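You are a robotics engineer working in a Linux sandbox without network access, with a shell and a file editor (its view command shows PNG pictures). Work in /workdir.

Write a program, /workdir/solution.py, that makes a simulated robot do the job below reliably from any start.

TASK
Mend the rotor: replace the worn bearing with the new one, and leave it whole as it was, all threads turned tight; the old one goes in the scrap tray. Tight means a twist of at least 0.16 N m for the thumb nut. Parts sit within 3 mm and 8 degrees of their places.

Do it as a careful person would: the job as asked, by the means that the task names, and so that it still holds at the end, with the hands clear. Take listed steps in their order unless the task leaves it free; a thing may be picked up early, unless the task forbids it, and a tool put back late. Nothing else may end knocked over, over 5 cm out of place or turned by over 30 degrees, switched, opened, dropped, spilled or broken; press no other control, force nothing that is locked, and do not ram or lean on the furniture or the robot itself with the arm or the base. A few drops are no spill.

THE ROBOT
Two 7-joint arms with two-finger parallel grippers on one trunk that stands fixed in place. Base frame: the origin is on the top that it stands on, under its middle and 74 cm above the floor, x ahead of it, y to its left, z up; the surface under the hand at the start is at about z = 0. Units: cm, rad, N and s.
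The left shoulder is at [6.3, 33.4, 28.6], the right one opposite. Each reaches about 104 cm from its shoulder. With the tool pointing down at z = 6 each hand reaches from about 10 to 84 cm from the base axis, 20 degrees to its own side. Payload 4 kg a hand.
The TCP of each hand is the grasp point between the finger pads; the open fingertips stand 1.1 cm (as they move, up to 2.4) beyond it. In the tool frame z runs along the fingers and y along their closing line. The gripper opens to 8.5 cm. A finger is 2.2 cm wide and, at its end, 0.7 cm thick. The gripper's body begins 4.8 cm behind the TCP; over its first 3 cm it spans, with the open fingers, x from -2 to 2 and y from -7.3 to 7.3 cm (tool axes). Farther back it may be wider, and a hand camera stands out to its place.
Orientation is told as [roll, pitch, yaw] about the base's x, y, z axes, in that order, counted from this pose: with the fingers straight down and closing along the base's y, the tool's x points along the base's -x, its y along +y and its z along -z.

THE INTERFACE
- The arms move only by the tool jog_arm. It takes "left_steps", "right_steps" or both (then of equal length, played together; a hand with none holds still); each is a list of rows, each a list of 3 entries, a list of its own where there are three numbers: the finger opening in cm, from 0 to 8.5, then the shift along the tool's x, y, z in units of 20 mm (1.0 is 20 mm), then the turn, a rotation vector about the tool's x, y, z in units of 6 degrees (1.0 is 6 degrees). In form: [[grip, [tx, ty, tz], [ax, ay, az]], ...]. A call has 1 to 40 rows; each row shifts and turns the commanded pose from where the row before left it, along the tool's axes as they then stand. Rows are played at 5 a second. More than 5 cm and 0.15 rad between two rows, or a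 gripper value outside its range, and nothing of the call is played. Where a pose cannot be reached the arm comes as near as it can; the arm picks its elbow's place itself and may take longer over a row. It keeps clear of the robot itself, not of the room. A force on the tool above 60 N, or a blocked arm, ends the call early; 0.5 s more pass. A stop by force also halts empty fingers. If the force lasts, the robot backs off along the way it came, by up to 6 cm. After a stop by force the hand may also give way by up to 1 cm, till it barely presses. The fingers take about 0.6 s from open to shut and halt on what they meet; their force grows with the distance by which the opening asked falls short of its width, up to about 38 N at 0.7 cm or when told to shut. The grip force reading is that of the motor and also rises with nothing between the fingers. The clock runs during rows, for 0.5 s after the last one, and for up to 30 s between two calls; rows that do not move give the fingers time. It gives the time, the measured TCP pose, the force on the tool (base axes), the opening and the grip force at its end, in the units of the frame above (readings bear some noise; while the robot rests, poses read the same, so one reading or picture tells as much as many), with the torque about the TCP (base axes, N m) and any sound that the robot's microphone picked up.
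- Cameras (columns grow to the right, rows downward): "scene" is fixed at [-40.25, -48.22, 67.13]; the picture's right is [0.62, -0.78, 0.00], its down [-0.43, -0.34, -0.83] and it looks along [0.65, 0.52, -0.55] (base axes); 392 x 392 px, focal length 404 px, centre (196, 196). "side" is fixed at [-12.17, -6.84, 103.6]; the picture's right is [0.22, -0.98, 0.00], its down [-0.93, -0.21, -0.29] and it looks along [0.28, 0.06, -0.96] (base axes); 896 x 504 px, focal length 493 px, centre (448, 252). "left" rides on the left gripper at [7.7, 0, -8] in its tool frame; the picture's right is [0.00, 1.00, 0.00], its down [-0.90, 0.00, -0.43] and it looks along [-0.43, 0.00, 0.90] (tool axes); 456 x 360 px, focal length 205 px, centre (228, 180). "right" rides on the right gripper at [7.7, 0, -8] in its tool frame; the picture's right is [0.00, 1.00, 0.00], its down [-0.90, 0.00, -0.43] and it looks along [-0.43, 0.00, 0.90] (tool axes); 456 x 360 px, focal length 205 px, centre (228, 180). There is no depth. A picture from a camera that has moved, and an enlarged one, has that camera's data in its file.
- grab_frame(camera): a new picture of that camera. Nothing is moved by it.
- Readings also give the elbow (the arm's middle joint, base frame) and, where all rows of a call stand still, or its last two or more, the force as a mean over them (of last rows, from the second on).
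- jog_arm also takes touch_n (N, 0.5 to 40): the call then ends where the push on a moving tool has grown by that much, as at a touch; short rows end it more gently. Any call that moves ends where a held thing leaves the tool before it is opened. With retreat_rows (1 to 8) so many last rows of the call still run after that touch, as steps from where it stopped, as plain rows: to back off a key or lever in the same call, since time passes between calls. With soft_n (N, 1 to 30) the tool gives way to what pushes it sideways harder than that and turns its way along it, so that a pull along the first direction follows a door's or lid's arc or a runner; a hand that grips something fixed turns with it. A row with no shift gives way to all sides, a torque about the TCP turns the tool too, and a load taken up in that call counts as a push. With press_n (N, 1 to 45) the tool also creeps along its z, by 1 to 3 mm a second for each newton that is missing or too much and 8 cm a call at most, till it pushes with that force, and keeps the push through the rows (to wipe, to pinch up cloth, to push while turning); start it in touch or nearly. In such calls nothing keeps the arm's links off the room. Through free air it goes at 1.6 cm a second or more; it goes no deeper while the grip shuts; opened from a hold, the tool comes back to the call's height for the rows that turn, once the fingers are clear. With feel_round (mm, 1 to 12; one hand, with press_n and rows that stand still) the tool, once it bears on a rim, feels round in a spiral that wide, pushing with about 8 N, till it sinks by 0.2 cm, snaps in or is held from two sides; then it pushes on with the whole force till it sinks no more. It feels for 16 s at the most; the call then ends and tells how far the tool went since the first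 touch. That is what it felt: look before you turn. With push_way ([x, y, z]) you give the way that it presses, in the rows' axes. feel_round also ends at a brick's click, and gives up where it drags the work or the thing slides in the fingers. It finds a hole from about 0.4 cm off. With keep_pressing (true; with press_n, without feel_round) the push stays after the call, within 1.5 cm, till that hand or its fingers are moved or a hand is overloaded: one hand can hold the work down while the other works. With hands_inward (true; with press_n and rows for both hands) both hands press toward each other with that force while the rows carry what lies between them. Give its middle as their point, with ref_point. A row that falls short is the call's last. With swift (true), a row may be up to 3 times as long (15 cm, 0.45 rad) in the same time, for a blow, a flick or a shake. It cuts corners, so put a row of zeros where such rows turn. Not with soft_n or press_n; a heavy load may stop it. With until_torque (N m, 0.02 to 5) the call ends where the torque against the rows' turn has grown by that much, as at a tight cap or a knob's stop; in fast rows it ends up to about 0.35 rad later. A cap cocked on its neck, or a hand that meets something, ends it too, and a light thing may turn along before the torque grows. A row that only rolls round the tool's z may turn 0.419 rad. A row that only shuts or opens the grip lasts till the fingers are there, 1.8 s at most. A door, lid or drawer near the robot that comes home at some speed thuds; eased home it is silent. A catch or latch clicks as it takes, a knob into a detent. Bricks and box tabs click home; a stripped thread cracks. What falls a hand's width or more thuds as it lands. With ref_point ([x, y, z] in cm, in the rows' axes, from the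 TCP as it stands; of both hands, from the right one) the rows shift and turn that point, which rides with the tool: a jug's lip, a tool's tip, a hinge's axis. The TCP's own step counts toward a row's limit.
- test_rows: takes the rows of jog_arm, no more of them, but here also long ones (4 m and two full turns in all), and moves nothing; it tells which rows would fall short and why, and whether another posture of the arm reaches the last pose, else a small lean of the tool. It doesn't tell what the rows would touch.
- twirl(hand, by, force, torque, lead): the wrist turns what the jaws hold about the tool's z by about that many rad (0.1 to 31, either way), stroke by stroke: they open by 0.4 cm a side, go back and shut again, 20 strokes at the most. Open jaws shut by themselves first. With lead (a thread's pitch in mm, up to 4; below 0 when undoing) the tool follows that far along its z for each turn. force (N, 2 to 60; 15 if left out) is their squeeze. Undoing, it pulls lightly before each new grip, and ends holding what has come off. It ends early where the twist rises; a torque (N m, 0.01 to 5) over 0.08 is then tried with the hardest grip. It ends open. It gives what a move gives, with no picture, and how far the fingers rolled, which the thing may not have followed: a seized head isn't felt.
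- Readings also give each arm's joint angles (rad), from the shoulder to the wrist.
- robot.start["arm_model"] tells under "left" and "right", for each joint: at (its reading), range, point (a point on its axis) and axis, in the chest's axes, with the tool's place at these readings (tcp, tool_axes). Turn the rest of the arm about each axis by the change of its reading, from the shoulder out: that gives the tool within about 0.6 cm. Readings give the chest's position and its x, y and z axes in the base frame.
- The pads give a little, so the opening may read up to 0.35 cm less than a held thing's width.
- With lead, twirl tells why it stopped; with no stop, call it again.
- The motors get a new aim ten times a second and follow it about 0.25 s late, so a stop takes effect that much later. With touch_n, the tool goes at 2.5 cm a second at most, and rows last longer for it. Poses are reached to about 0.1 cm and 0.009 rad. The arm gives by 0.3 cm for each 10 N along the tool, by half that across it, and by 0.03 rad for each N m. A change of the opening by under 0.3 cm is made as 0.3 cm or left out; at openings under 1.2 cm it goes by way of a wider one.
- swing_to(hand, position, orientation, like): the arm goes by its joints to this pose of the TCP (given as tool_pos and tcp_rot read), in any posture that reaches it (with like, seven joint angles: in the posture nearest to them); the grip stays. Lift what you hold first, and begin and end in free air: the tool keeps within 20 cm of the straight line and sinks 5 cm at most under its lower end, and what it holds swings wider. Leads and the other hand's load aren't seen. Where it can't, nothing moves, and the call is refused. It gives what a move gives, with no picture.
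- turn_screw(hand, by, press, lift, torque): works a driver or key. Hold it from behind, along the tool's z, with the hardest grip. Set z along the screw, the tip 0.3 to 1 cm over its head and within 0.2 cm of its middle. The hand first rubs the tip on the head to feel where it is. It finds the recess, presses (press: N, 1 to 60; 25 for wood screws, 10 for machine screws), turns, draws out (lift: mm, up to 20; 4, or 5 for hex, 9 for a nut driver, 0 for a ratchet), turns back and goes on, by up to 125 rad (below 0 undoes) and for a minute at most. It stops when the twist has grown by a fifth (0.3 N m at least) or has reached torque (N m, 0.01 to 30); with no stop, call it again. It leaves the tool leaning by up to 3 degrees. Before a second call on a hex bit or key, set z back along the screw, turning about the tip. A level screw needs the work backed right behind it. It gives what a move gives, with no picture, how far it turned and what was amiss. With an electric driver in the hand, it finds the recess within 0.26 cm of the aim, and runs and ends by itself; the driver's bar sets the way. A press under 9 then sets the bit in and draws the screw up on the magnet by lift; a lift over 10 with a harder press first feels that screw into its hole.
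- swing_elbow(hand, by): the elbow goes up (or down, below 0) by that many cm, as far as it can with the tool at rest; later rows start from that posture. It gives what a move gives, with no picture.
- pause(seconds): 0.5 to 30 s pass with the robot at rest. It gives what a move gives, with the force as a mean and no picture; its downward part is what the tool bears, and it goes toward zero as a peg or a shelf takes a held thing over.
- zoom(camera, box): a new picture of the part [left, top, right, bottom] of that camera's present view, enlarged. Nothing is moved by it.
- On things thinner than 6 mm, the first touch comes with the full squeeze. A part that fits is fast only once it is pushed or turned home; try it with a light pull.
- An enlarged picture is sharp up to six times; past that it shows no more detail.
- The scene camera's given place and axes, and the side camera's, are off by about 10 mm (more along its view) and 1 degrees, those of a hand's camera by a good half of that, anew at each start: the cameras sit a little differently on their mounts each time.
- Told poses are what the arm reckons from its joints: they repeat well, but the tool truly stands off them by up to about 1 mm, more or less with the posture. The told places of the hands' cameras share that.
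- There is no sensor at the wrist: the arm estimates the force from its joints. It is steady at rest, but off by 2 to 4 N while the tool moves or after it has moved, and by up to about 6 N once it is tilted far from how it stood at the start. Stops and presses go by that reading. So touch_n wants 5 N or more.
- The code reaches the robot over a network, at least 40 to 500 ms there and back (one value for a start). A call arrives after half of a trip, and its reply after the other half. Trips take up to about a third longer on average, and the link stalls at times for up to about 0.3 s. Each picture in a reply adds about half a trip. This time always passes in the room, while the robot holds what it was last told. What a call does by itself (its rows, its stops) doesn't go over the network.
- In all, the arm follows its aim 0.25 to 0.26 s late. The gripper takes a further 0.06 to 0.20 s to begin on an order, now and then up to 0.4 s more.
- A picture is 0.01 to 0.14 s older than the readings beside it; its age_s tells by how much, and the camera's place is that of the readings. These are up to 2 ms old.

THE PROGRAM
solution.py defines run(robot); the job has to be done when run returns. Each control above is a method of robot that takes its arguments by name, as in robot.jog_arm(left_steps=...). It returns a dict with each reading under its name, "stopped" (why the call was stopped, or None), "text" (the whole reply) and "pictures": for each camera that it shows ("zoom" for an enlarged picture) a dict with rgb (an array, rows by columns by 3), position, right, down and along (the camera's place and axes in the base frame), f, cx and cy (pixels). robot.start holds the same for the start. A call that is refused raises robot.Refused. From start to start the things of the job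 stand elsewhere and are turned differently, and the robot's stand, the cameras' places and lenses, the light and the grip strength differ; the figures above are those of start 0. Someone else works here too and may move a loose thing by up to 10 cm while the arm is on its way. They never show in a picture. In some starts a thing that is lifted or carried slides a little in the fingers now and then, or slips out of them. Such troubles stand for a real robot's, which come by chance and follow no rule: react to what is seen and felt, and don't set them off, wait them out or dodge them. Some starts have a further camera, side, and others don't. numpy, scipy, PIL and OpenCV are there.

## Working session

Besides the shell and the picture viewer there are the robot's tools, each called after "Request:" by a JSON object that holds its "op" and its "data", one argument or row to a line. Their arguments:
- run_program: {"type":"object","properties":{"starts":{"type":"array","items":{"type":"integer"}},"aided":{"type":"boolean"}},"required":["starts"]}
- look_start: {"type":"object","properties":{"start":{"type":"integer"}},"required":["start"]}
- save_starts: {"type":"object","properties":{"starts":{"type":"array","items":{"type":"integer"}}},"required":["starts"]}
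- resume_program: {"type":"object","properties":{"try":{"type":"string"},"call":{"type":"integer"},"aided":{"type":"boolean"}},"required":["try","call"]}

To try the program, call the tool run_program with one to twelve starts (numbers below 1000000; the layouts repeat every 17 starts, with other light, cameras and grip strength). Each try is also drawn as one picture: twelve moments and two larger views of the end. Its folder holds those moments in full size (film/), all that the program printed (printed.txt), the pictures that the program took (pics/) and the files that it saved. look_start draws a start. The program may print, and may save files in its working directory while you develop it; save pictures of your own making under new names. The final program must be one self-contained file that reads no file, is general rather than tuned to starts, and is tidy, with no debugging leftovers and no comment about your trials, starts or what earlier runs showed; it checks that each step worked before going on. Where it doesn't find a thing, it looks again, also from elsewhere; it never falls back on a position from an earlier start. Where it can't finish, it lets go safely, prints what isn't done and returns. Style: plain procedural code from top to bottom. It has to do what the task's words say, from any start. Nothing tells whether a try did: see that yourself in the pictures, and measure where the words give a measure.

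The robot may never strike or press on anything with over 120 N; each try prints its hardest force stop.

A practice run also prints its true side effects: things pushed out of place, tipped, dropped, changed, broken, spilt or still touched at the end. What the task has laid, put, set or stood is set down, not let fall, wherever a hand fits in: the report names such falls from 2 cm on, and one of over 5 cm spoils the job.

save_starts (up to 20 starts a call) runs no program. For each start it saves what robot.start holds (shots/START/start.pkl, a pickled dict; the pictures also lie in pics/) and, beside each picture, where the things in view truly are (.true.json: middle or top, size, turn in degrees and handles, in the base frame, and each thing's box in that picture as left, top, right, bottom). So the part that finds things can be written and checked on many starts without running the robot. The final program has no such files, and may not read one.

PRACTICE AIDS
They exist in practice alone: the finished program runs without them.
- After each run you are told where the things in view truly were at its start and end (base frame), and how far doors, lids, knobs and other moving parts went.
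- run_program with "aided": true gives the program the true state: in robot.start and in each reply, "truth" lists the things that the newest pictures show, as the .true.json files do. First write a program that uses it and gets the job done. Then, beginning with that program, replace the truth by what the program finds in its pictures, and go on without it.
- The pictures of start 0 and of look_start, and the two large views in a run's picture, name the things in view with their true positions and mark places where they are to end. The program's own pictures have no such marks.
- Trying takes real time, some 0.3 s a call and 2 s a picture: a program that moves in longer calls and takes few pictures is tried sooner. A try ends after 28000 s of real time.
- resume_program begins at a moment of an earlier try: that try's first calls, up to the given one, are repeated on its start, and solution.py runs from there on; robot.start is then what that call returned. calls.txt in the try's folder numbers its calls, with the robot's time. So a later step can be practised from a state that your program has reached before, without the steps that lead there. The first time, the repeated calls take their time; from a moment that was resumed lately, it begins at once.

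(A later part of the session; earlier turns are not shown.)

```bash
                    job, route + [hold_pose(hold, face, yaw) for yaw in np.linspace(middle, end, 12)]):
                end -= 10 * np.sign(end - middle)
            ends.append(end)
        merit = ends[1] - ends[0] - 15 * hold.dislike
        if merit > best[0]:
            best = merit, (hold, ends)
        if merit >= 150:
            break
    if not best[1]:
        raise Stuck("the hand has no room to turn the nut")
    job.holds[NUT], job.stroke = best[1]


def beyond_table(job, points):
    """How far the points lie outside of what is known to be table, and in which direction."""
    sides = spatial.ConvexHull(np.array(job.table)[:, :2]).equations
    over = points[..., :2] @ sides[:, :2].T + sides[:, 2]
    return over.max(-1), sides[over.argmax(-1), :2]


def feel_table(job, point):
    """Touch down with the shut fingers to learn whether the table reaches as far as the point."""
    job.opening = 0
    for hold in holds_of(RING)[:2]:
        if approach(job, hold, at_height(point, PARTS[RING].height), ALL_YAWS, STACK, 2.0) is not None:
            found = lower(job, hold_pose(hold, PARTS[RING].height * UP, 0)[0][2] + 0.03) > -0.35
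            rise(job)
            return found
    return False


def choose_spot(job, name):
    """Set aside a bare piece of table for a part, clear of everything and in easy reach."""
    part, hold = PARTS[name], job.holds[name]
    faces = level_grid(at_height(job.spindle, part.height), 40, 2).reshape(-1, 3)
    faces = faces[map_value(job, job.bare_room, faces) > part.radius + 1]
    yaws = ALL_YAWS if part.reach else ALL_YAWS[::3]
    faces, yaws = np.repeat(faces, len(yaws), 0), np.tile(yaws, len(faces))
    spheres = part_spheres(name, 0)
    outline = faces[:, None] + heading(yaws - hold.skew)[:, None] * spheres[:, :1]
    room = np.minimum(gaps(job, outline, [name], from_above=True), map_value(job, job.bare_room, outline) + 1.5)
    room = (room - spheres[:, 3]).min(1)
    faces, yaws, room = faces[room > 2.2], yaws[room > 2.2], room[room > 2.2]
    costs = site_costs(job, hold, faces, yaws, [name], loaded=True) + np.maximum(5 - room, 0) ** 2 / 3
    costs += np.linalg.norm(faces - job.spindle, axis=1) / 12
    for _ in range(30):
        outside, outward = beyond_table(job, faces)
        outside += part.radius + 0.5
        totals = costs + np.where(outside > 0, UNFIT if job.held else 1 + outside / 6, 0)
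        for edge, direction in job.edges:
            totals += UNFIT * (outside > 0) * ((faces - edge)[:, :2] @ direction > 0)
        if not len(totals) or totals.min() >= UNFIT:
            break
        best = totals.argmin()
        spot = SimpleNamespace(face=faces[best], yaw=yaws[best] - hold.skew)
        if approach(job, hold, spot.face, yaws_for(hold, spot), [name]) is None:
            costs[(np.linalg.norm(faces - spot.face, axis=1) < 5) & (abs(wrapped(yaws - yaws[best])) < 40)] = UNFIT
        elif outside[best] <= 0:
            job.spots[name] = spot
            return
        else:
            point = spot.face + np.append(outward[best], 0) * (part.radius + 4.5)
            if feel_table(job, point):
                job.table += list(point + heading(ALL_YAWS[::6]) - 2 * np.append(outward[best], 0))
            else:
                job.edges.append((spot.face - np.append(outward[best], 0), outward[best]))
    raise Stuck(f"there is no room to lay down the {name}")


def plan(job):
    for name in (NEW, TRAY):
        locate(job, name, best_spots(job, job.overviews, name) or job.first_guesses[name])
    update_map(job)
    feet = [(np.zeros(3), 5), (job.spindle, 4), (job.places[NEW].face, 2), (job.places[TRAY].face, 3.5)]
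    for middle, radius in feet + [(base, 4.5) for base in job.bases.values()]:
        job.table += list(middle + radius * heading(ALL_YAWS[::3]))
    for name in (WASH, RINSE, RING, SPACER, WORN, NEW):
        job.holds[name] = choose_hold(job, name)
    choose_strokes(job)
    for name in (WASH, RINSE, NUT, RING, SPACER):
        choose_spot(job, name)


# ---------------------------------------------------------------- handling the parts

def grip(job, hold):
    """Shut the fingers; tells whether they have the part between them."""
    set_fingers(job, 0)
    if abs(reading(job, "width") - hold.width) < 0.4:
        job.held = hold
    else:
        set_fingers(job, hold.width + FINGER_GAP)
    return bool(job.held)


def let_go(job):
    """Open the fingers where the part rests, and note its place."""
    hold, job.held = job.held, None
    job.places[hold.name] = SimpleNamespace(face=job.pos + job.axes @ hold.offset,
                                            yaw=yaw_and_tilt(job.axes)[0] - hold.skew)
    set_fingers(job, hold.width + FINGER_GAP)


def take(job, name):
    """Pick a part up from where it is, on the spindle or on the table."""
    hold, part = job.holds[name], PARTS[name]
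    for _ in range(5):
        place = job.places[name]
        mounted = on_spindle(job, place)
        job.opening = hold.width + FINGER_GAP
        yaw = approach(job, hold, place.face, yaws_for(hold, place), [ROTOR if mounted else name], 3.2)
        if yaw is None:
            raise Stuck(f"the hand can't get at the {name}")
        if not mounted:
            face = at_height(place.face, part.height)
            place.face = find_face(job, close_up(job, face, part.radius + 1.5), name, face, 1.5)
            if place.face is None:
                locate(job, name, [face])
                continue
        if part.reach:
            place.yaw = arm_yaw(job, [grab(job)], name, place.face, place.yaw, 12)
            yaw = place.yaw + hold.skew
        pos, axes = hold_pose(hold, place.face, yaw)
        move(job, [(pos + 2.6 * UP, axes)])
        if (move(job, [(pos, axes)], step=0.5, touch_n=9) or job.pos[2] < pos[2] + 0.15) and grip(job, hold):
            del job.places[name]
            move(job, [(at_height(job.pos, TRAVEL_HEIGHT), job.axes)], step=1.5 if mounted else 3.0)
            return
        rise(job)
        if not mounted:
            locate(job, name, [place.face])
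    raise Stuck(f"the {name} can't be gripped")


def set_down(job, place, skip):
    """Set the held part down at a place; tells whether it came to rest there."""
    hold = job.held
    yaw = approach(job, hold, place.face, yaws_for(hold, place), skip, 3.3)
    if yaw is None or not -0.5 < lower(job, hold_pose(hold, place.face, yaw)[0][2]) < 0.75:
        return False
    let_go(job)
    return True


def lay_aside(job):
    name = job.held.name
    for _ in range(4):
        if name not in job.spots:
            choose_spot(job, name)
        if set_down(job, job.spots[name], [name]):
            return True
        taken = job.spots.pop(name).face
        grid = level_grid(job.spindle, MAP_HALF, MAP_STEP)
        job.bare_room = np.minimum(job.bare_room, np.maximum(np.linalg.norm(grid - taken, axis=-1) - 6, 0))
    raise Stuck(f"the {name} can't be laid down")


def scrap(job):
    """Lay the held bearing in the tray; tells whether it is seen to lie there."""
    locate(job, TRAY, [job.places[TRAY].face])
    if not set_down(job, tray_place(job), []):
        return False
    laid = job.places[WORN].face
    locate(job, TRAY, [laid])
    tray = job.places[TRAY]
    face = find_face(job, job.overviews[-1], WORN, tray_place(job).face, 5)
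    if face is not None and (abs((face - tray.face) @ heading(tray.yaw + np.array([0, 90])).T) < TRAY_HALF - 1.5).all():
        return True
    locate(job, WORN, [laid])
    return False


def centre_over_spindle(job, yaws):
    """Bring the held part over the spindle by sight. One that has shifted in the fingers is laid down instead."""
    hold = job.held
    if approach(job, hold, job.seats[hold.name].face, yaws, [ROTOR], 99) is None:
        raise Stuck(f"the hand can't bring the {hold.name} to the spindle")
    expected = job.pos + job.axes @ hold.offset
    face = find_face(job, close_up(job, expected, PARTS[hold.name].radius + 1), hold.name, expected, 1.0)
    if face is None or np.linalg.norm(face - expected) > 0.25:
        lay_aside(job)
        return False
    shift(job, at_height(job.spindle, SPINDLE_TOP + PARTS[hold.name].height + 0.8) - face, step=2.0)
    return True


def mount(job):
    """Slide the held part down the spindle to its seat; tells whether it got there."""
    hold = job.held
    seat = job.seats[hold.name]
    if not centre_over_spindle(job, yaws_for(hold, seat)):
        return False
    if abs(lower(job, hold_pose(hold, seat.face, 0)[0][2])) > 0.3:
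        return False
    let_go(job)
    return True


def find_again(job):
    """Look for the part that has slipped from the fingers."""
    name, job.held = job.held.name, None
    print(f"The {name} has slipped from the fingers.")
    seat, below = job.seats[name], at_height(job.pos, 0)
    job.opening = 6.0
    rise(job)
    view = look_down(job, job.spindle) if np.linalg.norm(below - job.spindle) < 7 else None
    if view and find_face(job, view, name, seat.face, 0.4) is not None:
        yaw = arm_yaw(job, [view], name, seat.face, seat.yaw) if PARTS[name].reach else 0
        job.places[name] = SimpleNamespace(face=seat.face, yaw=yaw)
    else:
        locate(job, name, [below])


def carry(job, name, deliver):
    """Take a part and deliver it, starting over after a slip or a miss."""
    for _ in range(6):
        try:
            if not job.held:
                take(job, name)
            if deliver(job):
                return
        except Slipped:
            find_again(job)
    raise Stuck(f"the {name} didn't get to its place")


# ---------------------------------------------------------------- the nut

def turn_hand(job, face, start, end, **guards):
    """Turn the hand about the spindle between two yaws; a held nut follows its thread. Tells the yaw reached."""
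    hold = job.holds[NUT]
    lead = PITCH / 360 if job.held else 0
    yaws = np.linspace(start, end, int(abs(end - start) / (8 if hold.tilt else 14)) + 2)[1:]
    poses = [hold_pose(hold, face + UP * lead * (yaw - start), yaw) for yaw in yaws]
    if not move(job, poses, turn=0.145 if hold.tilt else 0.4, **guards):
        end = (start + end) / 2 + wrapped(yaw_and_tilt(job.axes)[0] - (start + end) / 2)
    face += UP * lead * (end - start)
    return end


def nut_is_free(job):
    """Pull lightly at the held nut."""
    pos, before = job.pos, reading(job, "contact_force")[2]
    shift(job, 0.35 * UP, still=2)
    free = reading(job, "contact_force")[2] > min(before, 0) - 5
    free = free and shift(job, 0.8 * UP, step=0.3, touch_n=10)
    if not free:
        move(job, [(pos, job.axes)])
    return free


def undo_nut(job):
    """Turn the nut off stroke by stroke and keep hold of it."""
    hold, (first, last), face = job.holds[NUT], job.stroke, job.seats[NUT].face.copy()
    job.opening = hold.width + FINGER_GAP
    if approach(job, hold, face, first, [ROTOR], 2.0) is None:
        raise Stuck("the hand can't get at the nut")
    move(job, [hold_pose(hold, face, first)], step=0.5, touch_n=9)
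    while job.nut_turns < 10:
        if not grip(job, hold):
            raise Stuck("the nut can't be gripped")
        yaw = turn_hand(job, face, first, last)
        job.nut_turns += (yaw - first) / 360
        if nut_is_free(job):
            del job.places[NUT]
            return
        let_go(job)
        turn_hand(job, face, yaw, first)
    raise Stuck("the nut doesn't come off")


def start_nut(job):
    """Set the held nut on the spindle and turn it until the thread has caught; tells whether it has."""
    hold, (first, last) = job.held, job.stroke
    if not centre_over_spindle(job, last):
        return False
    start = hold_pose(hold, job.seats[NUT].face, 0)[0][2] + PITCH * job.nut_turns
    for _ in range(1 + int(720 / (last - first))):
        if lower(job, start) > 0.65:
            return False
        shift(job, -0.2 * UP)
        face = job.pos + job.axes @ hold.offset
        yaw = turn_hand(job, face, last, first, until_torque=0.5)
        read_pose(job)
        if not nut_is_free(job):
            let_go(job)
            return True
        turn_hand(job, job.pos + job.axes @ hold.offset, yaw, last)
    return False


def tighten_nut(job):
    """Run the nut down and nip it up until it is felt to bear a firm twist."""
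    hold, (first, last) = job.holds[NUT], job.stroke
    face = at_height(job.spindle, job.places[NUT].face[2])
    yaw = (first + last) / 2 + wrapped(yaw_and_tilt(job.axes)[0] - (first + last) / 2)
    turns, nips, firm = 0, 0, 0
    while turns < job.nut_turns + 2:
        if yaw < first + 8:
            yaw = turn_hand(job, face, yaw, last)
        if not grip(job, hold):
            raise Stuck("the nut can't be gripped")
        goal = yaw - 8 if nips else first
        guards = {} if nips else {"until_torque": float(np.clip(reading(job, "grasp_force") / 100, 0.22, 0.35))}
        reached = turn_hand(job, face, yaw, goal, still=2, **guards)
        face[2] = max(face[2], SPINDLE_TOP)
        turns, yaw, twist = turns + (yaw - reached) / 360, reached, reading(job, "moment")[2]
        let_go(job)
        twist -= reading(job, "moment")[2]
        firm += twist > 0.22
        if firm >= 2:
            return
        if twist > 0.15 or reached != goal:
            nips = 5
        elif nips:
            nips -= 1
            firm *= nips > 0
    raise Stuck("the nut isn't felt to be tight")


def check_rotor(job):
    """Look whether the nut is down where it was and both arms point as they did."""
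    face = job.seats[NUT].face
    view = look_down(job, job.spindle, 22, back=-4)
    if view:
        seen = find_face(job, close_up(job, face, 3), NUT, face, 1.0)
        if seen is None or np.linalg.norm(seen - face) > 0.2:
            raise Stuck("the nut isn't seen down on its seat")
        for name in (RINSE, WASH):
            seat = job.seats[name]
            if abs(arm_yaw(job, [view], name, seat.face, seat.yaw, 20) - seat.yaw) > 7:
                raise Stuck(f"the {name} doesn't point as it did")


# ---------------------------------------------------------------- the job

def new_job(robot):
    start = robot.start
    job = SimpleNamespace(robot=robot, reply=start, hand="right", held=None, spindle=None, bases={}, senses={}, lenses={},
                          white={}, mount_fault={}, overviews=[], big_room=None, bare_room=None, table=[], edges=[],
                          places={}, seats={}, spots={}, holds={}, stroke=None, nut_turns=0.0,
                          fixed_cameras=[name for name in ("scene", "side") if name in start["pictures"]])
    for hand in ("left", "right"):
        use_hand(job, hand)
        model, lens = start["arm_model"][hand], make_view(job, start["pictures"][hand], hand)
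        job.bases[hand] = at_height(np.add(model["point"][0], start["chest position"]), 0)
        job.senses[hand] = np.sign(model["axis"][0][2])
        lens.origin, lens.axes = job.axes.T @ (lens.origin - job.pos), job.axes.T @ lens.axes
        job.lenses[hand] = lens
    return job


def get_ready(job):
    views = [make_view(job, picture, camera) for camera, picture in job.robot.start["pictures"].items()]
    find_rotor(job, views)
    job.first_guesses = {name: best_spots(job, views, name) for name in (NEW, TRAY)}
    hand = choose_hand(job, views)
    stand_aside(job, "left" if hand == "right" else "right")
    use_hand(job, hand)
    survey(job)
    plan(job)


def give_up(job):
    """Lay down what is in the hand, if there is room for it, and draw the hand back."""
    try:
        if job.held:
            lay_aside(job)
    except Slipped:
        job.held = None
    except Stuck:
        print(f"The {job.held.name} stays in the hand.")
    rise(job)


def run(robot):
    job = new_job(robot)
    steps = [("find the things and plan", get_ready), ("undo the thumb nut", undo_nut)]
    steps += [(f"lay the {name} aside", carry, name, lay_aside) for name in STACK]
    steps += [(f"put the {WORN} in the {TRAY}", carry, WORN, scrap)]
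    steps += [(f"fit the {name}", carry, name, mount) for name in [NEW] + STACK[:0:-1]]
    steps += [("start the thumb nut", carry, NUT, start_nut), ("tighten the thumb nut", tighten_nut),
              ("check the rotor", check_rotor)]
    for index, (_, action, *details) in enumerate(steps):
        try:
            action(job, *details)
        except (Stuck, Slipped, robot.Refused) as trouble:
            print(f"Stopped: {str(trouble) or 'a part has slipped'}.")
            print("Not done:", "; ".join(step[0] for step in steps[index:]) + ".")
            give_up(job)
            return
    print("The rotor is mended and the worn bearing lies in the scrap tray.")
E
cat > /workdir/dev/tail.py <<'E'


# ======== DEV ONLY ========
import time as _t, pickle as _pk, traceback as _tb
np.set_printoptions(precision=2, suppress=True, linewidth=200)
_S = SimpleNamespace(depth=0, truth={}, t0=_t.time(), n=0, job=None, clock=0)
def _log(*a): print(f'{_S.clock:6.1f} #{_S.n:<4d}' + '  ' * _S.depth, *a, flush=True)
def _short(v):
    if isinstance(v, SimpleNamespace):
        if hasattr(v, 'rgb'): return f'<view {v.camera}>'
        if hasattr(v, 'skew'): return f'<hold {v.name} t{v.tilt} a{v.along} s{v.skew}>'
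        if hasattr(v, 'face'): return f'<place {v.face} {v.yaw:.1f}>'
    if isinstance(v, np.ndarray) and v.size > 6: return f'<{v.shape}>'
    if isinstance(v, list): return '[' + ','.join(_short(x) for x in v[:3]) + ']'
    if isinstance(v, tuple): return '(' + ','.join(_short(x) for x in v[:3]) + ')'
    if isinstance(v, float): return f'{v:.2f}'
    if callable(v): return v.__name__
    return str(v)
def _true(name):
    t = _S.truth.get(name)
    return '' if not t else f"TRUE {t.get('centre', t.get('top'))} yaw {t['yaw']} tilt {t.get('tilt')}"
def _wrap(name, enter=False, extra=None):
    f = globals()[name]
    def g(job, *a, **k):
        _S.job = job
        txt = name + '(' + ', '.join(_short(x) for x in a) + ''.join(f', {x}={_short(y)}' for x, y in k.items()) + ')'
        if enter: _log(txt)
        _S.depth += 1
        try: r = f(job, *a, **k)
        finally: _S.depth -= 1
        if not enter or extra or r is not None: _log(('  end ' + name if enter else txt), '->', _short(r), extra(job, r, *a) if extra else '')
        return r
    g.__name__ = name; globals()[name] = g
def _state(job, *a):
    return f"p={reading(job,'tool_pos')} F={reading(job,'contact_force')} M={reading(job,'moment')} w={reading(job,'width')} g={reading(job,'grasp_force')} " + (_true(job.held.name) if job.held else '')
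def _dump(job, *a):
    d = {k: v for k, v in vars(job).items() if k not in ('robot', 'reply')}
    d['reply'] = {k: v for k, v in job.reply.items() if k != 'pictures'}; d['truth'] = _S.truth
    _pk.dump(d, open('job.pkl', 'wb')); return ''
for _n in 'carry take locate find_again undo_nut start_nut tighten_nut check_rotor stand_aside scrap lay_aside mount'.split(): _wrap(_n, True)
_wrap('survey', True, lambda j, r: f"S={j.spindle} {_true(NUT)} fault={j.mount_fault[j.hand]*[1,1,1,100,100,100]} rinse {j.seats[RINSE].yaw} {_true(RINSE)} wash {j.seats[WASH].yaw} {_true(WASH)}" + _dump(j))
_wrap('update_map', False, _dump); _wrap('plan', True, _dump)
_wrap('choose_hand'); _wrap('choose_hold'); _wrap('feel_table'); _wrap('nut_is_free', False, _state)
_wrap('choose_strokes', False, lambda j, r: f'{_short(j.holds[NUT])} {np.array(j.stroke)}')
_wrap('choose_spot', False, lambda j, r, n: _short(j.spots[n]))
_wrap('find_face', False, lambda j, r, v, n, *a: _true(n)); _wrap('arm_yaw', False, lambda j, r, v, n, *a: _true(n))
_wrap('tray_outline', False, lambda j, r, *a: _true(TRAY))
_wrap('lower', False, _state); _wrap('grip', False, _state); _wrap('turn_hand', False, lambda j, r, *a: _state(j) if j.held else '')
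_wrap('let_go', False, lambda j, r: f"Mz={reading(j,'moment')[2]} " + ' '.join(f'{n}: {_true(n)}' for n, p in list(j.places.items())[-1:]))
_wrap('approach', False, lambda j, r, *a: f"q={reading(j,'joint angles')}")
class _Robot:
    def __init__(s, robot): s._r = robot; s.start = robot.start; s.Refused = robot.Refused; s._note(robot.start)
    def _note(s, r):
        _S.clock = r.get('clock', _S.clock)
        for t in r.get('truth', []) or []: _S.truth[t['name']] = t
    def __getattr__(s, name):
        def call(**k):
            r = getattr(s._r, name)(**k); _S.n += 1; s._note(r)
            ex = [l[:170] for l in r['text'].split('\n') if l and not l.startswith(('left_', 'right_', 'chest', 'clock', 'right joints', 'left joints', 'truth'))]
            if name == 'test_rows':
                if 'every row is in reach' not in r['text']: _log('   test:', r['text'][r['text'].find('('):][:110].replace('\n', ' '))
            elif name in ('jog_arm', 'swing_to'):
                ex = [l for l in ex if 'as much as was asked' not in l]
                if ex: _log('   !!', name, ex)
            return r
        return call
_run = run
def run(robot):
    try: _run(_Robot(robot))
    except Exception: print(_tb.format_exc())
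    _log('END real', round(_t.time() - _S.t0), 'cpu', round(_t.process_time()))
    for n in list(PARTS) + [TRAY]: _log(n, _true(n))
E
cat > /workdir/build.sh <<'E'
#!/bin/bash
cd /workdir; cat src/a_head.py src/b_see.py src/c_plan.py src/d_job.py > main.py
if [ "$1" = final ]; then cp main.py solution.py; else cat main.py dev/tail.py "$@" > solution.py; fi
python3 -m pyflakes main.py 2>/dev/null; python3 -c "import ast;ast.parse(open('solution.py').read())"; wc -l main.py
E
chmod +x /workdir/build.sh; cat > /workdir/dev/stop_plan.py <<'E'
def undo_nut(job): raise Stuck('dev stop')
E
/workdir/build.sh /workdir/dev/stop_plan.py
```

```text
1204 main.py
```

```bash
cd /workdir; ls; cat build.sh; wc -l src/* dev/*.py; cat src/a_head.py
```

```text
build.sh
dev
main.py
mont.py
pics
runs
shots
solution.py
src
start0
summ.py
#!/bin/bash
cd /workdir; cat src/a_head.py src/b_see.py src/c_plan.py src/d_job.py > main.py
if [ "$1" = final ]; then cp main.py solution.py; else cat main.py dev/tail.py "$@" > solution.py; fi
python3 -m pyflakes main.py 2>/dev/null; python3 -c "import ast;ast.parse(open('solution.py').read())"; wc -l main.py
  121 src/a_head.py
  218 src/b_see.py
  300 src/c_plan.py
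  565 src/d_job.py
   23 dev/ds008.py
   73 dev/lib0.py
   21 dev/ov.py
   57 dev/probe008.py
    8 dev/show.py
    1 dev/stop_plan.py
   41 dev/t1.py
   10 dev/t2.py
   13 dev/t3.py
   72 dev/tail.py
 1523 total
"""Mend the spray rotor: take it apart, swap the worn bearing for the new one and build it up again.

One hand does the work while the other arm stands tall out of the way. Lengths are in cm, angles in degrees.
A part's place is the middle of its top face. The hand's yaw is the direction in which its camera stands out,
and its tilt is how far it leans that way.
"""
from types import SimpleNamespace

import cv2
import numpy as np
from scipy import ndimage, optimize, signal, spatial
from scipy.spatial.transform import Rotation

NUT, RINSE, RING, SPACER, WASH = "thumb nut", "rinse arm", "slide ring", "spacer", "wash arm"
WORN, NEW, TRAY, ROTOR = "worn bearing", "new bearing", "scrap tray", "rotor"
STACK = [NUT, RINSE, RING, SPACER, WASH]

# Ways to hold a part: (dislike, tilt of the hand, how far the hub is from the pads toward the camera,
# yaw of the hand against a spray arm). A bearing sits so low that the palm has to lean past the spindle.
ROUND_HOLDS = [(0, 0, 0, 0), (2, -30, 0, 0), (3, -40, 0, 0), (5, 30, 0, 0)]
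BEARING_HOLDS = [(0, -30, 0, 0), (1, -40, 0, 0), (4, 33, 0, 0)]
RINSE_HOLDS = [(0, 0, 0, 0), (1.5, 0, 0, 22), (1.5, 0, 0, -22), (2, -30, 0, 0), (3, -30, 0, 22), (3, -30, 0, -22),
               (4, -40, 0, 22), (4, -40, 0, -22), (5, -30, 3.5, 0), (6, -40, 3.5, 0)]
WASH_HOLDS = [(0, 0, 3.8, 0), (1, 0, 4.8, 0), (2, 0, -3.8, 0), (2, -30, 3.8, 0), (3, -40, 3.8, 0), (4, -30, 5.0, 0),
              (5, -40, 5.0, 0)]

# top: height of the top face on the spindle; rims: radii of the two edges on that face; bite: how far below it
# the fingertips go; reach and girth: half the length and width of a spray arm.
PARTS = {
    name: SimpleNamespace(top=top, height=height, radius=radius, rims=np.array(rims), bite=bite, reach=reach,
                          girth=girth, colour=colour, holds=holds)
    for name, top, height, radius, rims, bite, reach, girth, colour, holds in [
        (NUT, 13.9, 1.7, 1.7, (1.65, 0.6), 1.4, 0, 0, "green", ROUND_HOLDS),
        (RINSE, 12.1, 2.0, 1.7, (1.67, 0.92), 1.55, 13.5, 0.7, None, RINSE_HOLDS),
        (RING, 10.1, 0.8, 2.0, (1.97, 0.89), 0.68, 0, 0, None, ROUND_HOLDS),
        (SPACER, 9.3, 2.0, 1.35, (1.31, 0.9), 1.4, 0, 0, None, ROUND_HOLDS),
        (WASH, 7.3, 2.6, 2.4, (2.38, 0.93), 2.15, 15.8, 1.65, None, WASH_HOLDS),
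        (WORN, 4.7, 1.2, 2.1, (2.08, 0.9), 1.08, 0, 0, "brown", BEARING_HOLDS),
        (NEW, 4.7, 1.2, 2.1, (2.08, 0.9), 1.08, 0, 0, "blue", BEARING_HOLDS)]}
SPINDLE_TOP = 13.9
PITCH = 0.15
TRAY_HALF, TRAY_FLOOR, TRAY_RIM = np.array([5.7, 4.2]), 0.4, 2.6
HUES = {"green": (110, 170), "blue": (200, 245), "red": (-18, 14), "brown": (14, 48)}

TRAVEL_HEIGHT = 19.5  # of the TCP: whatever it carries clears the spindle
FINGER_GAP = 1.3  # how much wider than a part the fingers open
UPPER_ARM, FOREARM, HAND_LENGTH, SHOULDER_HEIGHT = 42.1, 31.4, 30.95, 28.6
MAST_FOOT, MAST_HEAD = np.array([0.0, 0.0, 10.0]), np.array([-19.0, 0.0, 84.0])
MAP_HALF, MAP_STEP = 60, 0.5
ALL_YAWS = np.arange(0.0, 360, 15)
UNFIT = 50  # the cost from which a pose is out of the question
UP = np.array([0.0, 0.0, 1.0])


class Stuck(Exception):
    """The job cannot go on."""


class Slipped(Exception):
    """The held part has left the fingers."""


# ---------------------------------------------------------------- geometry

def heading(yaw):
    """The level unit vector(s) of that yaw."""
    angle = np.radians(yaw)
    return np.stack([np.cos(angle), np.sin(angle), np.zeros_like(angle)], -1)


def azimuth(vector):
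    return np.degrees(np.arctan2(vector[..., 1], vector[..., 0]))


def wrapped(angle, period=360):
    return (angle + period / 2) % period - period / 2


def attitude(yaw, tilt=0):
    """The tool's axes, as the columns of a matrix, for one or many yaws and tilts."""
    yaw, tilt = np.broadcast_arrays(yaw, np.radians(tilt))
    ahead, cos, sin = heading(yaw), np.cos(tilt)[..., None], np.sin(tilt)[..., None]
    return np.stack([ahead * cos - UP * sin, heading(yaw - 90), -ahead * sin - UP * cos], -1)


def yaw_and_tilt(axes):
    yaw = azimuth(axes[:, 1]) + 90
    return yaw, np.degrees(np.arctan2(-axes[:, 2] @ heading(yaw), -axes[2, 2]))


def at_height(point, height):
    return np.array([point[0], point[1], height], float)


def fingertip(opening):
    """How far the fingertips stand beyond the TCP."""
    return 5.715 * np.sqrt(1 - (opening / 11.43 - 0.103) ** 2) - 3.285


def make_hold(name, dislike, tilt, along, skew):
    """A way to hold a part, with the part's place in the tool frame."""
    part = PARTS[name]
    width = 2 * (part.girth if along else part.radius)
    axes, sine = attitude(0, tilt), np.sin(np.radians(tilt))
    tcp = np.array([-sine, 0, 1.1 * abs(sine) - part.bite]) - fingertip(width) * axes[:, 2]
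    return SimpleNamespace(name=name, dislike=dislike, tilt=tilt, along=along, skew=skew, width=width,
                           offset=axes.T @ (np.array([along, 0, 0]) - tcp))


def holds_of(name):
    ends = (0, 180) if PARTS[name].reach else (0,)
    return [make_hold(name, dislike, tilt, along, skew + end)
            for dislike, tilt, along, skew in PARTS[name].holds for end in ends]


def hold_pose(hold, face, yaw):
    """The pose(s) of the tool that put the held part's top face there."""
    axes = attitude(yaw, hold.tilt)
    return face - axes @ hold.offset, axes
```

```bash
cd /workdir; cat src/b_see.py
```

```text
# ---------------------------------------------------------------- pictures

def make_view(job, picture, camera):
    """A picture in neutral colours, with its camera's pose as it is told."""
    rgb = picture["rgb"].astype(np.float32)
    if camera not in job.white:
        lit = rgb[(rgb.min(-1) > 25) & (rgb.max(-1) < 245)]
        job.white[camera] = np.median(lit.mean(1, keepdims=True) / lit, 0).astype(np.float32)
    return SimpleNamespace(rgb=rgb * job.white[camera], camera=camera, origin=np.array(picture["position"], float),
                           axes=np.column_stack([picture["right"], picture["down"], picture["along"]]),
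                           f=picture["f"], centre=np.array([picture["cx"], picture["cy"]], float))


def camera_pose(job, view):
    """The camera's pose, set right by what is known of how it sits on its mount."""
    fault = job.mount_fault.get(view.camera, np.zeros(6))
    return view.origin + view.axes @ fault[:3], view.axes @ Rotation.from_rotvec(fault[3:]).as_matrix()


def project(job, view, points):
    origin, axes = camera_pose(job, view)
    local = (points - origin) @ axes
    return view.centre + view.f * local[..., :2] / np.maximum(local[..., 2:], 1e-3)


def back_project(job, view, pixels, height):
    origin, axes = camera_pose(job, view)
    rays = (pixels - view.centre) / view.f @ axes[:, :2].T + axes[:, 2]
    return origin + rays * (height - origin[2]) / np.minimum(rays[..., 2:], -1e-3)


def sample(job, view, image, points):
    """The image's values at a two-dimensional array of points; zero out of view."""
    pixels = np.clip(project(job, view, points) - 0.5, -9, 9999).astype(np.float32)
    return cv2.remap(image, pixels[..., 0], pixels[..., 1], cv2.INTER_LINEAR)


def level_grid(middle, half, step):
    ticks = np.arange(-round(half / step), round(half / step) + 1) * step
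    x, y = np.meshgrid(ticks, ticks)
    return middle + np.stack([x, y, 0 * x], -1)


def grab(job, camera=None):
    camera = camera or job.hand
    return make_view(job, job.robot.grab_frame(camera=camera)["pictures"][camera], camera)


def close_up(job, point, half):
    """An enlarged picture of the hand's camera that spans so many cm to each side of the point."""
    lens = job.lenses[job.hand]
    local = (job.axes.T @ (point - job.pos) - lens.origin) @ lens.axes
    middle = lens.centre + lens.f * local[:2] / local[2]
    span = lens.f * (half + 0.8) * np.linalg.norm(local) / local[2] ** 2
    box = np.r_[np.maximum(middle - span, 0), np.minimum(middle + span, 2 * lens.centre)]
    if min(box[2:] - box[:2]) < 20:
        return grab(job)
    return make_view(job, job.robot.zoom(camera=job.hand, box=[int(v) for v in box])["pictures"]["zoom"], job.hand)


def coloured(rgb, colour):
    hue, saturation, value = np.moveaxis(cv2.cvtColor(rgb / 255, cv2.COLOR_RGB2HSV), -1, 0)
    low, high = HUES[colour]
    pale = 0.5 if colour in ("red", "blue") else 0.25
    return ((hue - low) % 360 < high - low) & (saturation > pale) & (value * saturation > 0.06)


def colour_spots(job, view, name):
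    """(doubt, place) of the patches that have the thing's colour and size and aren't printed on paper."""
    part = PARTS.get(name, SimpleNamespace(colour="red", radius=5.5, height=TRAY_RIM))
    top = part.top if name == NUT else part.height
    depth = 1.0 if name == NUT else part.height
    mask = coloured(view.rgb, part.colour)
    grey = view.rgb.mean(-1)
    patches, _ = ndimage.label(ndimage.binary_dilation(mask, iterations=2))
    spots = []
    for index in np.nonzero(np.bincount(patches[mask], minlength=1) >= 12)[0]:
        patch = mask & (patches == index)
        middle = np.argwhere(patch).mean(0)[::-1] + 0.5
        place = at_height(back_project(job, view, middle, top - depth / 2), top)
        if np.hypot(*place[:2]) > 75:
            continue
        rim = place + part.radius * heading(np.arange(0, 360, 20))
        outline = project(job, view, np.vstack([rim, rim - depth * UP])).astype(np.float32)
        size = patch.sum() / (0.9 * cv2.contourArea(cv2.convexHull(outline)))
        away = ndimage.distance_transform_edt(~patch) / np.ptp(outline[:, 0])
        around = grey[(away > 0.2) & (away < (0.4 if name == TRAY else 1.2))]
        paper = np.mean(around > 1.25 * view.rgb[patch].max(1).mean())
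        if 0.25 < size < 1.6 and paper < 0.7:
            spots.append((abs(np.log(size)) + 1.5 * paper, place))
    return sorted(spots, key=lambda spot: spot[0])


def slopes(image):
    """Gradients of the three colours' logarithms, as complex numbers."""
    logs = np.log(image + 15)
    return sum(unit * ndimage.gaussian_filter(logs, (1.2, 1.2, 0), order=order)
               for unit, order in ((1, (0, 1, 0)), (1j, (1, 0, 0))))


def find_face(job, view, name, guess, search):
    """The middle of the part's top face, from its two round edges, within so many cm of the guess; or None."""
    part = PARTS[name]
    step = max(0.025, 0.5 * np.linalg.norm(guess - view.origin) / view.f)
    size = int(part.rims[0] / step) + 6
    grid = level_grid(guess, search + size * step, step)
    image = sample(job, view, view.rgb, grid)
    slope = slopes(image)
    edges = (slope ** 2).sum(-1)
    edges /= abs(edges) + 0.015 ** 2
    spokes = level_grid(np.zeros(3), size * step, step) @ [1, 1j, 0] + 1e-9
    fits = []
    for rim in part.rims:
        ring = np.exp(-0.5 * ((abs(spokes) - rim) / (1.6 * step)) ** 2)
        fits.append(signal.fftconvolve(edges, ring / ring.sum() * spokes.conj() / spokes, "valid").real)
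    face = (abs(spokes) > part.rims[1]) & (abs(spokes) < part.rims[0])
    tint = coloured(image, part.colour) if part.colour else ~sum(coloured(image, c) for c in HUES).astype(bool)
    tinted = signal.fftconvolve(tint, face / face.sum(), "valid") > 0.6
    score = np.sqrt(np.maximum(fits[0], 0) * np.maximum(fits[1], 0)) * tinted
    if score.max() < 0.4:
        return None
    row, column = np.unravel_index(score.argmax(), score.shape)
    middle, scale = np.array([column + size, row + size], float), 1.0
    rays = heading(np.arange(0, 360, 5))[:, :2]
    for window in (5, 3):
        shifts, terms, misses = np.linspace(-window, window, 31), [], []
        for rim in part.rims / step:
            probes = (middle + rays[:, None] * (scale * rim + shifts)[:, None]).astype(np.float32)
            across = sum(cv2.remap(np.float32(values), probes[..., 0], probes[..., 1], cv2.INTER_LINEAR)
                         * rays[:, axis, None, None] for axis, values in enumerate((slope.real, slope.imag)))
            strength = np.linalg.norm(across, axis=-1)
            peak = strength.argmax(1)
            seen = (peak > 0) & (peak < 30) & (strength.max(1) > 0.012)
            terms.append(np.column_stack([rays, np.full(len(rays), rim)])[seen])
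            misses.append(shifts[peak][seen])
        terms, misses = np.vstack(terms), np.concatenate(misses)
        change = optimize.least_squares(lambda x: terms @ x - misses, np.zeros(3), loss="cauchy", f_scale=0.7).x
        middle, scale = middle + change[:2], scale + change[2]
    return grid[0, 0] + step * np.append(middle, 0)


def arm_yaw(job, views, name, face, guess=0, span=90):
    """The yaw at which a spray arm with its hub there stands out best from what is beside it."""
    part = PARTS[name]
    yaws = guess + np.arange(-span - 4, span + 4.1, 0.5)
    stations = np.linspace(4, part.reach - 1.2, 18)
    girth = part.girth - (0.025 * (stations - 4) if name == WASH else 0 * stations)
    stations, girth = np.r_[stations, -stations], np.r_[girth, girth]
    axis = face - UP * part.height / 2 + heading(yaws)[:, None] * stations[:, None]
    across = heading(yaws + 90)[:, None]
    score = np.zeros(len(yaws))
    for view in views:
        logs = np.log(view.rgb.mean(-1) + 15)
        for side in (-1, 1):
            inner, outer = (sample(job, view, logs, axis + side * across * (girth + shift)[:, None])
                            for shift in (-0.4, 0.45))
            score += np.where((inner > 0) & (outer > 0), np.clip(inner - outer, -0.3, 0.3), 0).sum(1)
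        if name == RINSE:
            brass = cv2.GaussianBlur(np.float32(coloured(view.rgb, "brown")), (0, 0), 1)
            nozzles = face + heading(yaws)[:, None] * np.array([-11.5, -6.5, 6.5, 11.5])[:, None]
            score += 4 * sample(job, view, brass, nozzles).sum(1)
    return yaws[8:-8][ndimage.gaussian_filter1d(score, 2)[8:-8].argmax()]


def tray_outline(job, view, guess):
    """The tray's place and yaw, if its whole rim shows near the guess."""
    grid = level_grid(at_height(guess, TRAY_RIM), 20, 0.1)
    red = ndimage.binary_opening(coloured(sample(job, view, view.rgb, grid), "red"), iterations=2)
    patches, _ = ndimage.label(ndimage.binary_dilation(red, iterations=16))
    if not red.any():
        return None
    points = grid[red & (patches == np.bincount(patches[red]).argmax())][:, :2]
    middle, sides, yaw = cv2.minAreaRect(points.astype(np.float32))
    if np.abs(np.sort(sides)[::-1] - 2 * TRAY_HALF).max() > 1.0:
        return None
    return SimpleNamespace(face=at_height(middle, TRAY_RIM), yaw=yaw + 90 * (sides[1] > sides[0]))


def bare_table(job, view):
    """The cells of the map that look like the bare table in a picture of the hand's camera."""
    grid = level_grid(at_height(job.spindle, 0), MAP_HALF, MAP_STEP)
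    hidden = np.zeros(view.rgb.shape[:2], np.uint8)
    pole = np.column_stack([np.linspace(MAST_FOOT, MAST_HEAD, 60), np.full(60, 2.4)])
    origin, axes = camera_pose(job, view)
    fingers = hand_spheres(view.opening)
    fingers = np.column_stack([view.pos + fingers[:, :3] @ view.tool.T, fingers[:, 3] + 0.5])[fingers[:, 2] > -8]
    for *middle, radius in np.vstack([pole, fingers]):
        depth = (middle - origin) @ axes[:, 2]
        if depth > 0.5 * np.linalg.norm(middle - origin):
            spot = project(job, view, np.array(middle))
            cv2.circle(hidden, (int(spot[0]), int(spot[1])), int(1.2 * view.f * radius / depth), 1, -1)
    shown = sample(job, view, 1 - np.float32(hidden), grid) > 0.99
    shown &= np.linalg.norm(grid - origin, axis=-1) < 1.8 * origin[2]
    image = sample(job, view, cv2.GaussianBlur(view.rgb, (0, 0), 1), grid) + 5
    near = shown & (np.linalg.norm(grid - at_height(origin, 0), axis=-1) < 30)
    tone = np.log(image / np.median(image[near], 0))
    return shown & (tone.mean(-1) < 0.5) & (np.ptp(tone, axis=-1) < 0.25)


def update_map(job):
    """From all views so far: how far each cell is from anything not seen as table, and from anything big."""
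    grid = level_grid(at_height(job.spindle, 0), MAP_HALF, MAP_STEP)
    bare = np.any([bare_table(job, view) for view in job.overviews], 0)
    known = [(job.spindle, 17), (np.zeros(3), 9)] + [(place.face, 9) for place in [job.places.get(TRAY)] if place]
    unknown = ~bare
    for middle, radius in known:
        unknown &= np.linalg.norm((grid - middle)[..., :2], axis=-1) > radius
    big = ndimage.distance_transform_edt(ndimage.distance_transform_edt(unknown) * MAP_STEP < 3) * MAP_STEP - 3
    job.bare_room = ndimage.distance_transform_edt(bare) * MAP_STEP
    job.big_room = big


def map_value(job, cells, points):
    index = (points[..., :2] - job.spindle[:2] + MAP_HALF) / MAP_STEP
    index = np.clip(np.round(index).astype(int), 0, len(cells) - 1)
    return cells[index[..., 1], index[..., 0]]
```

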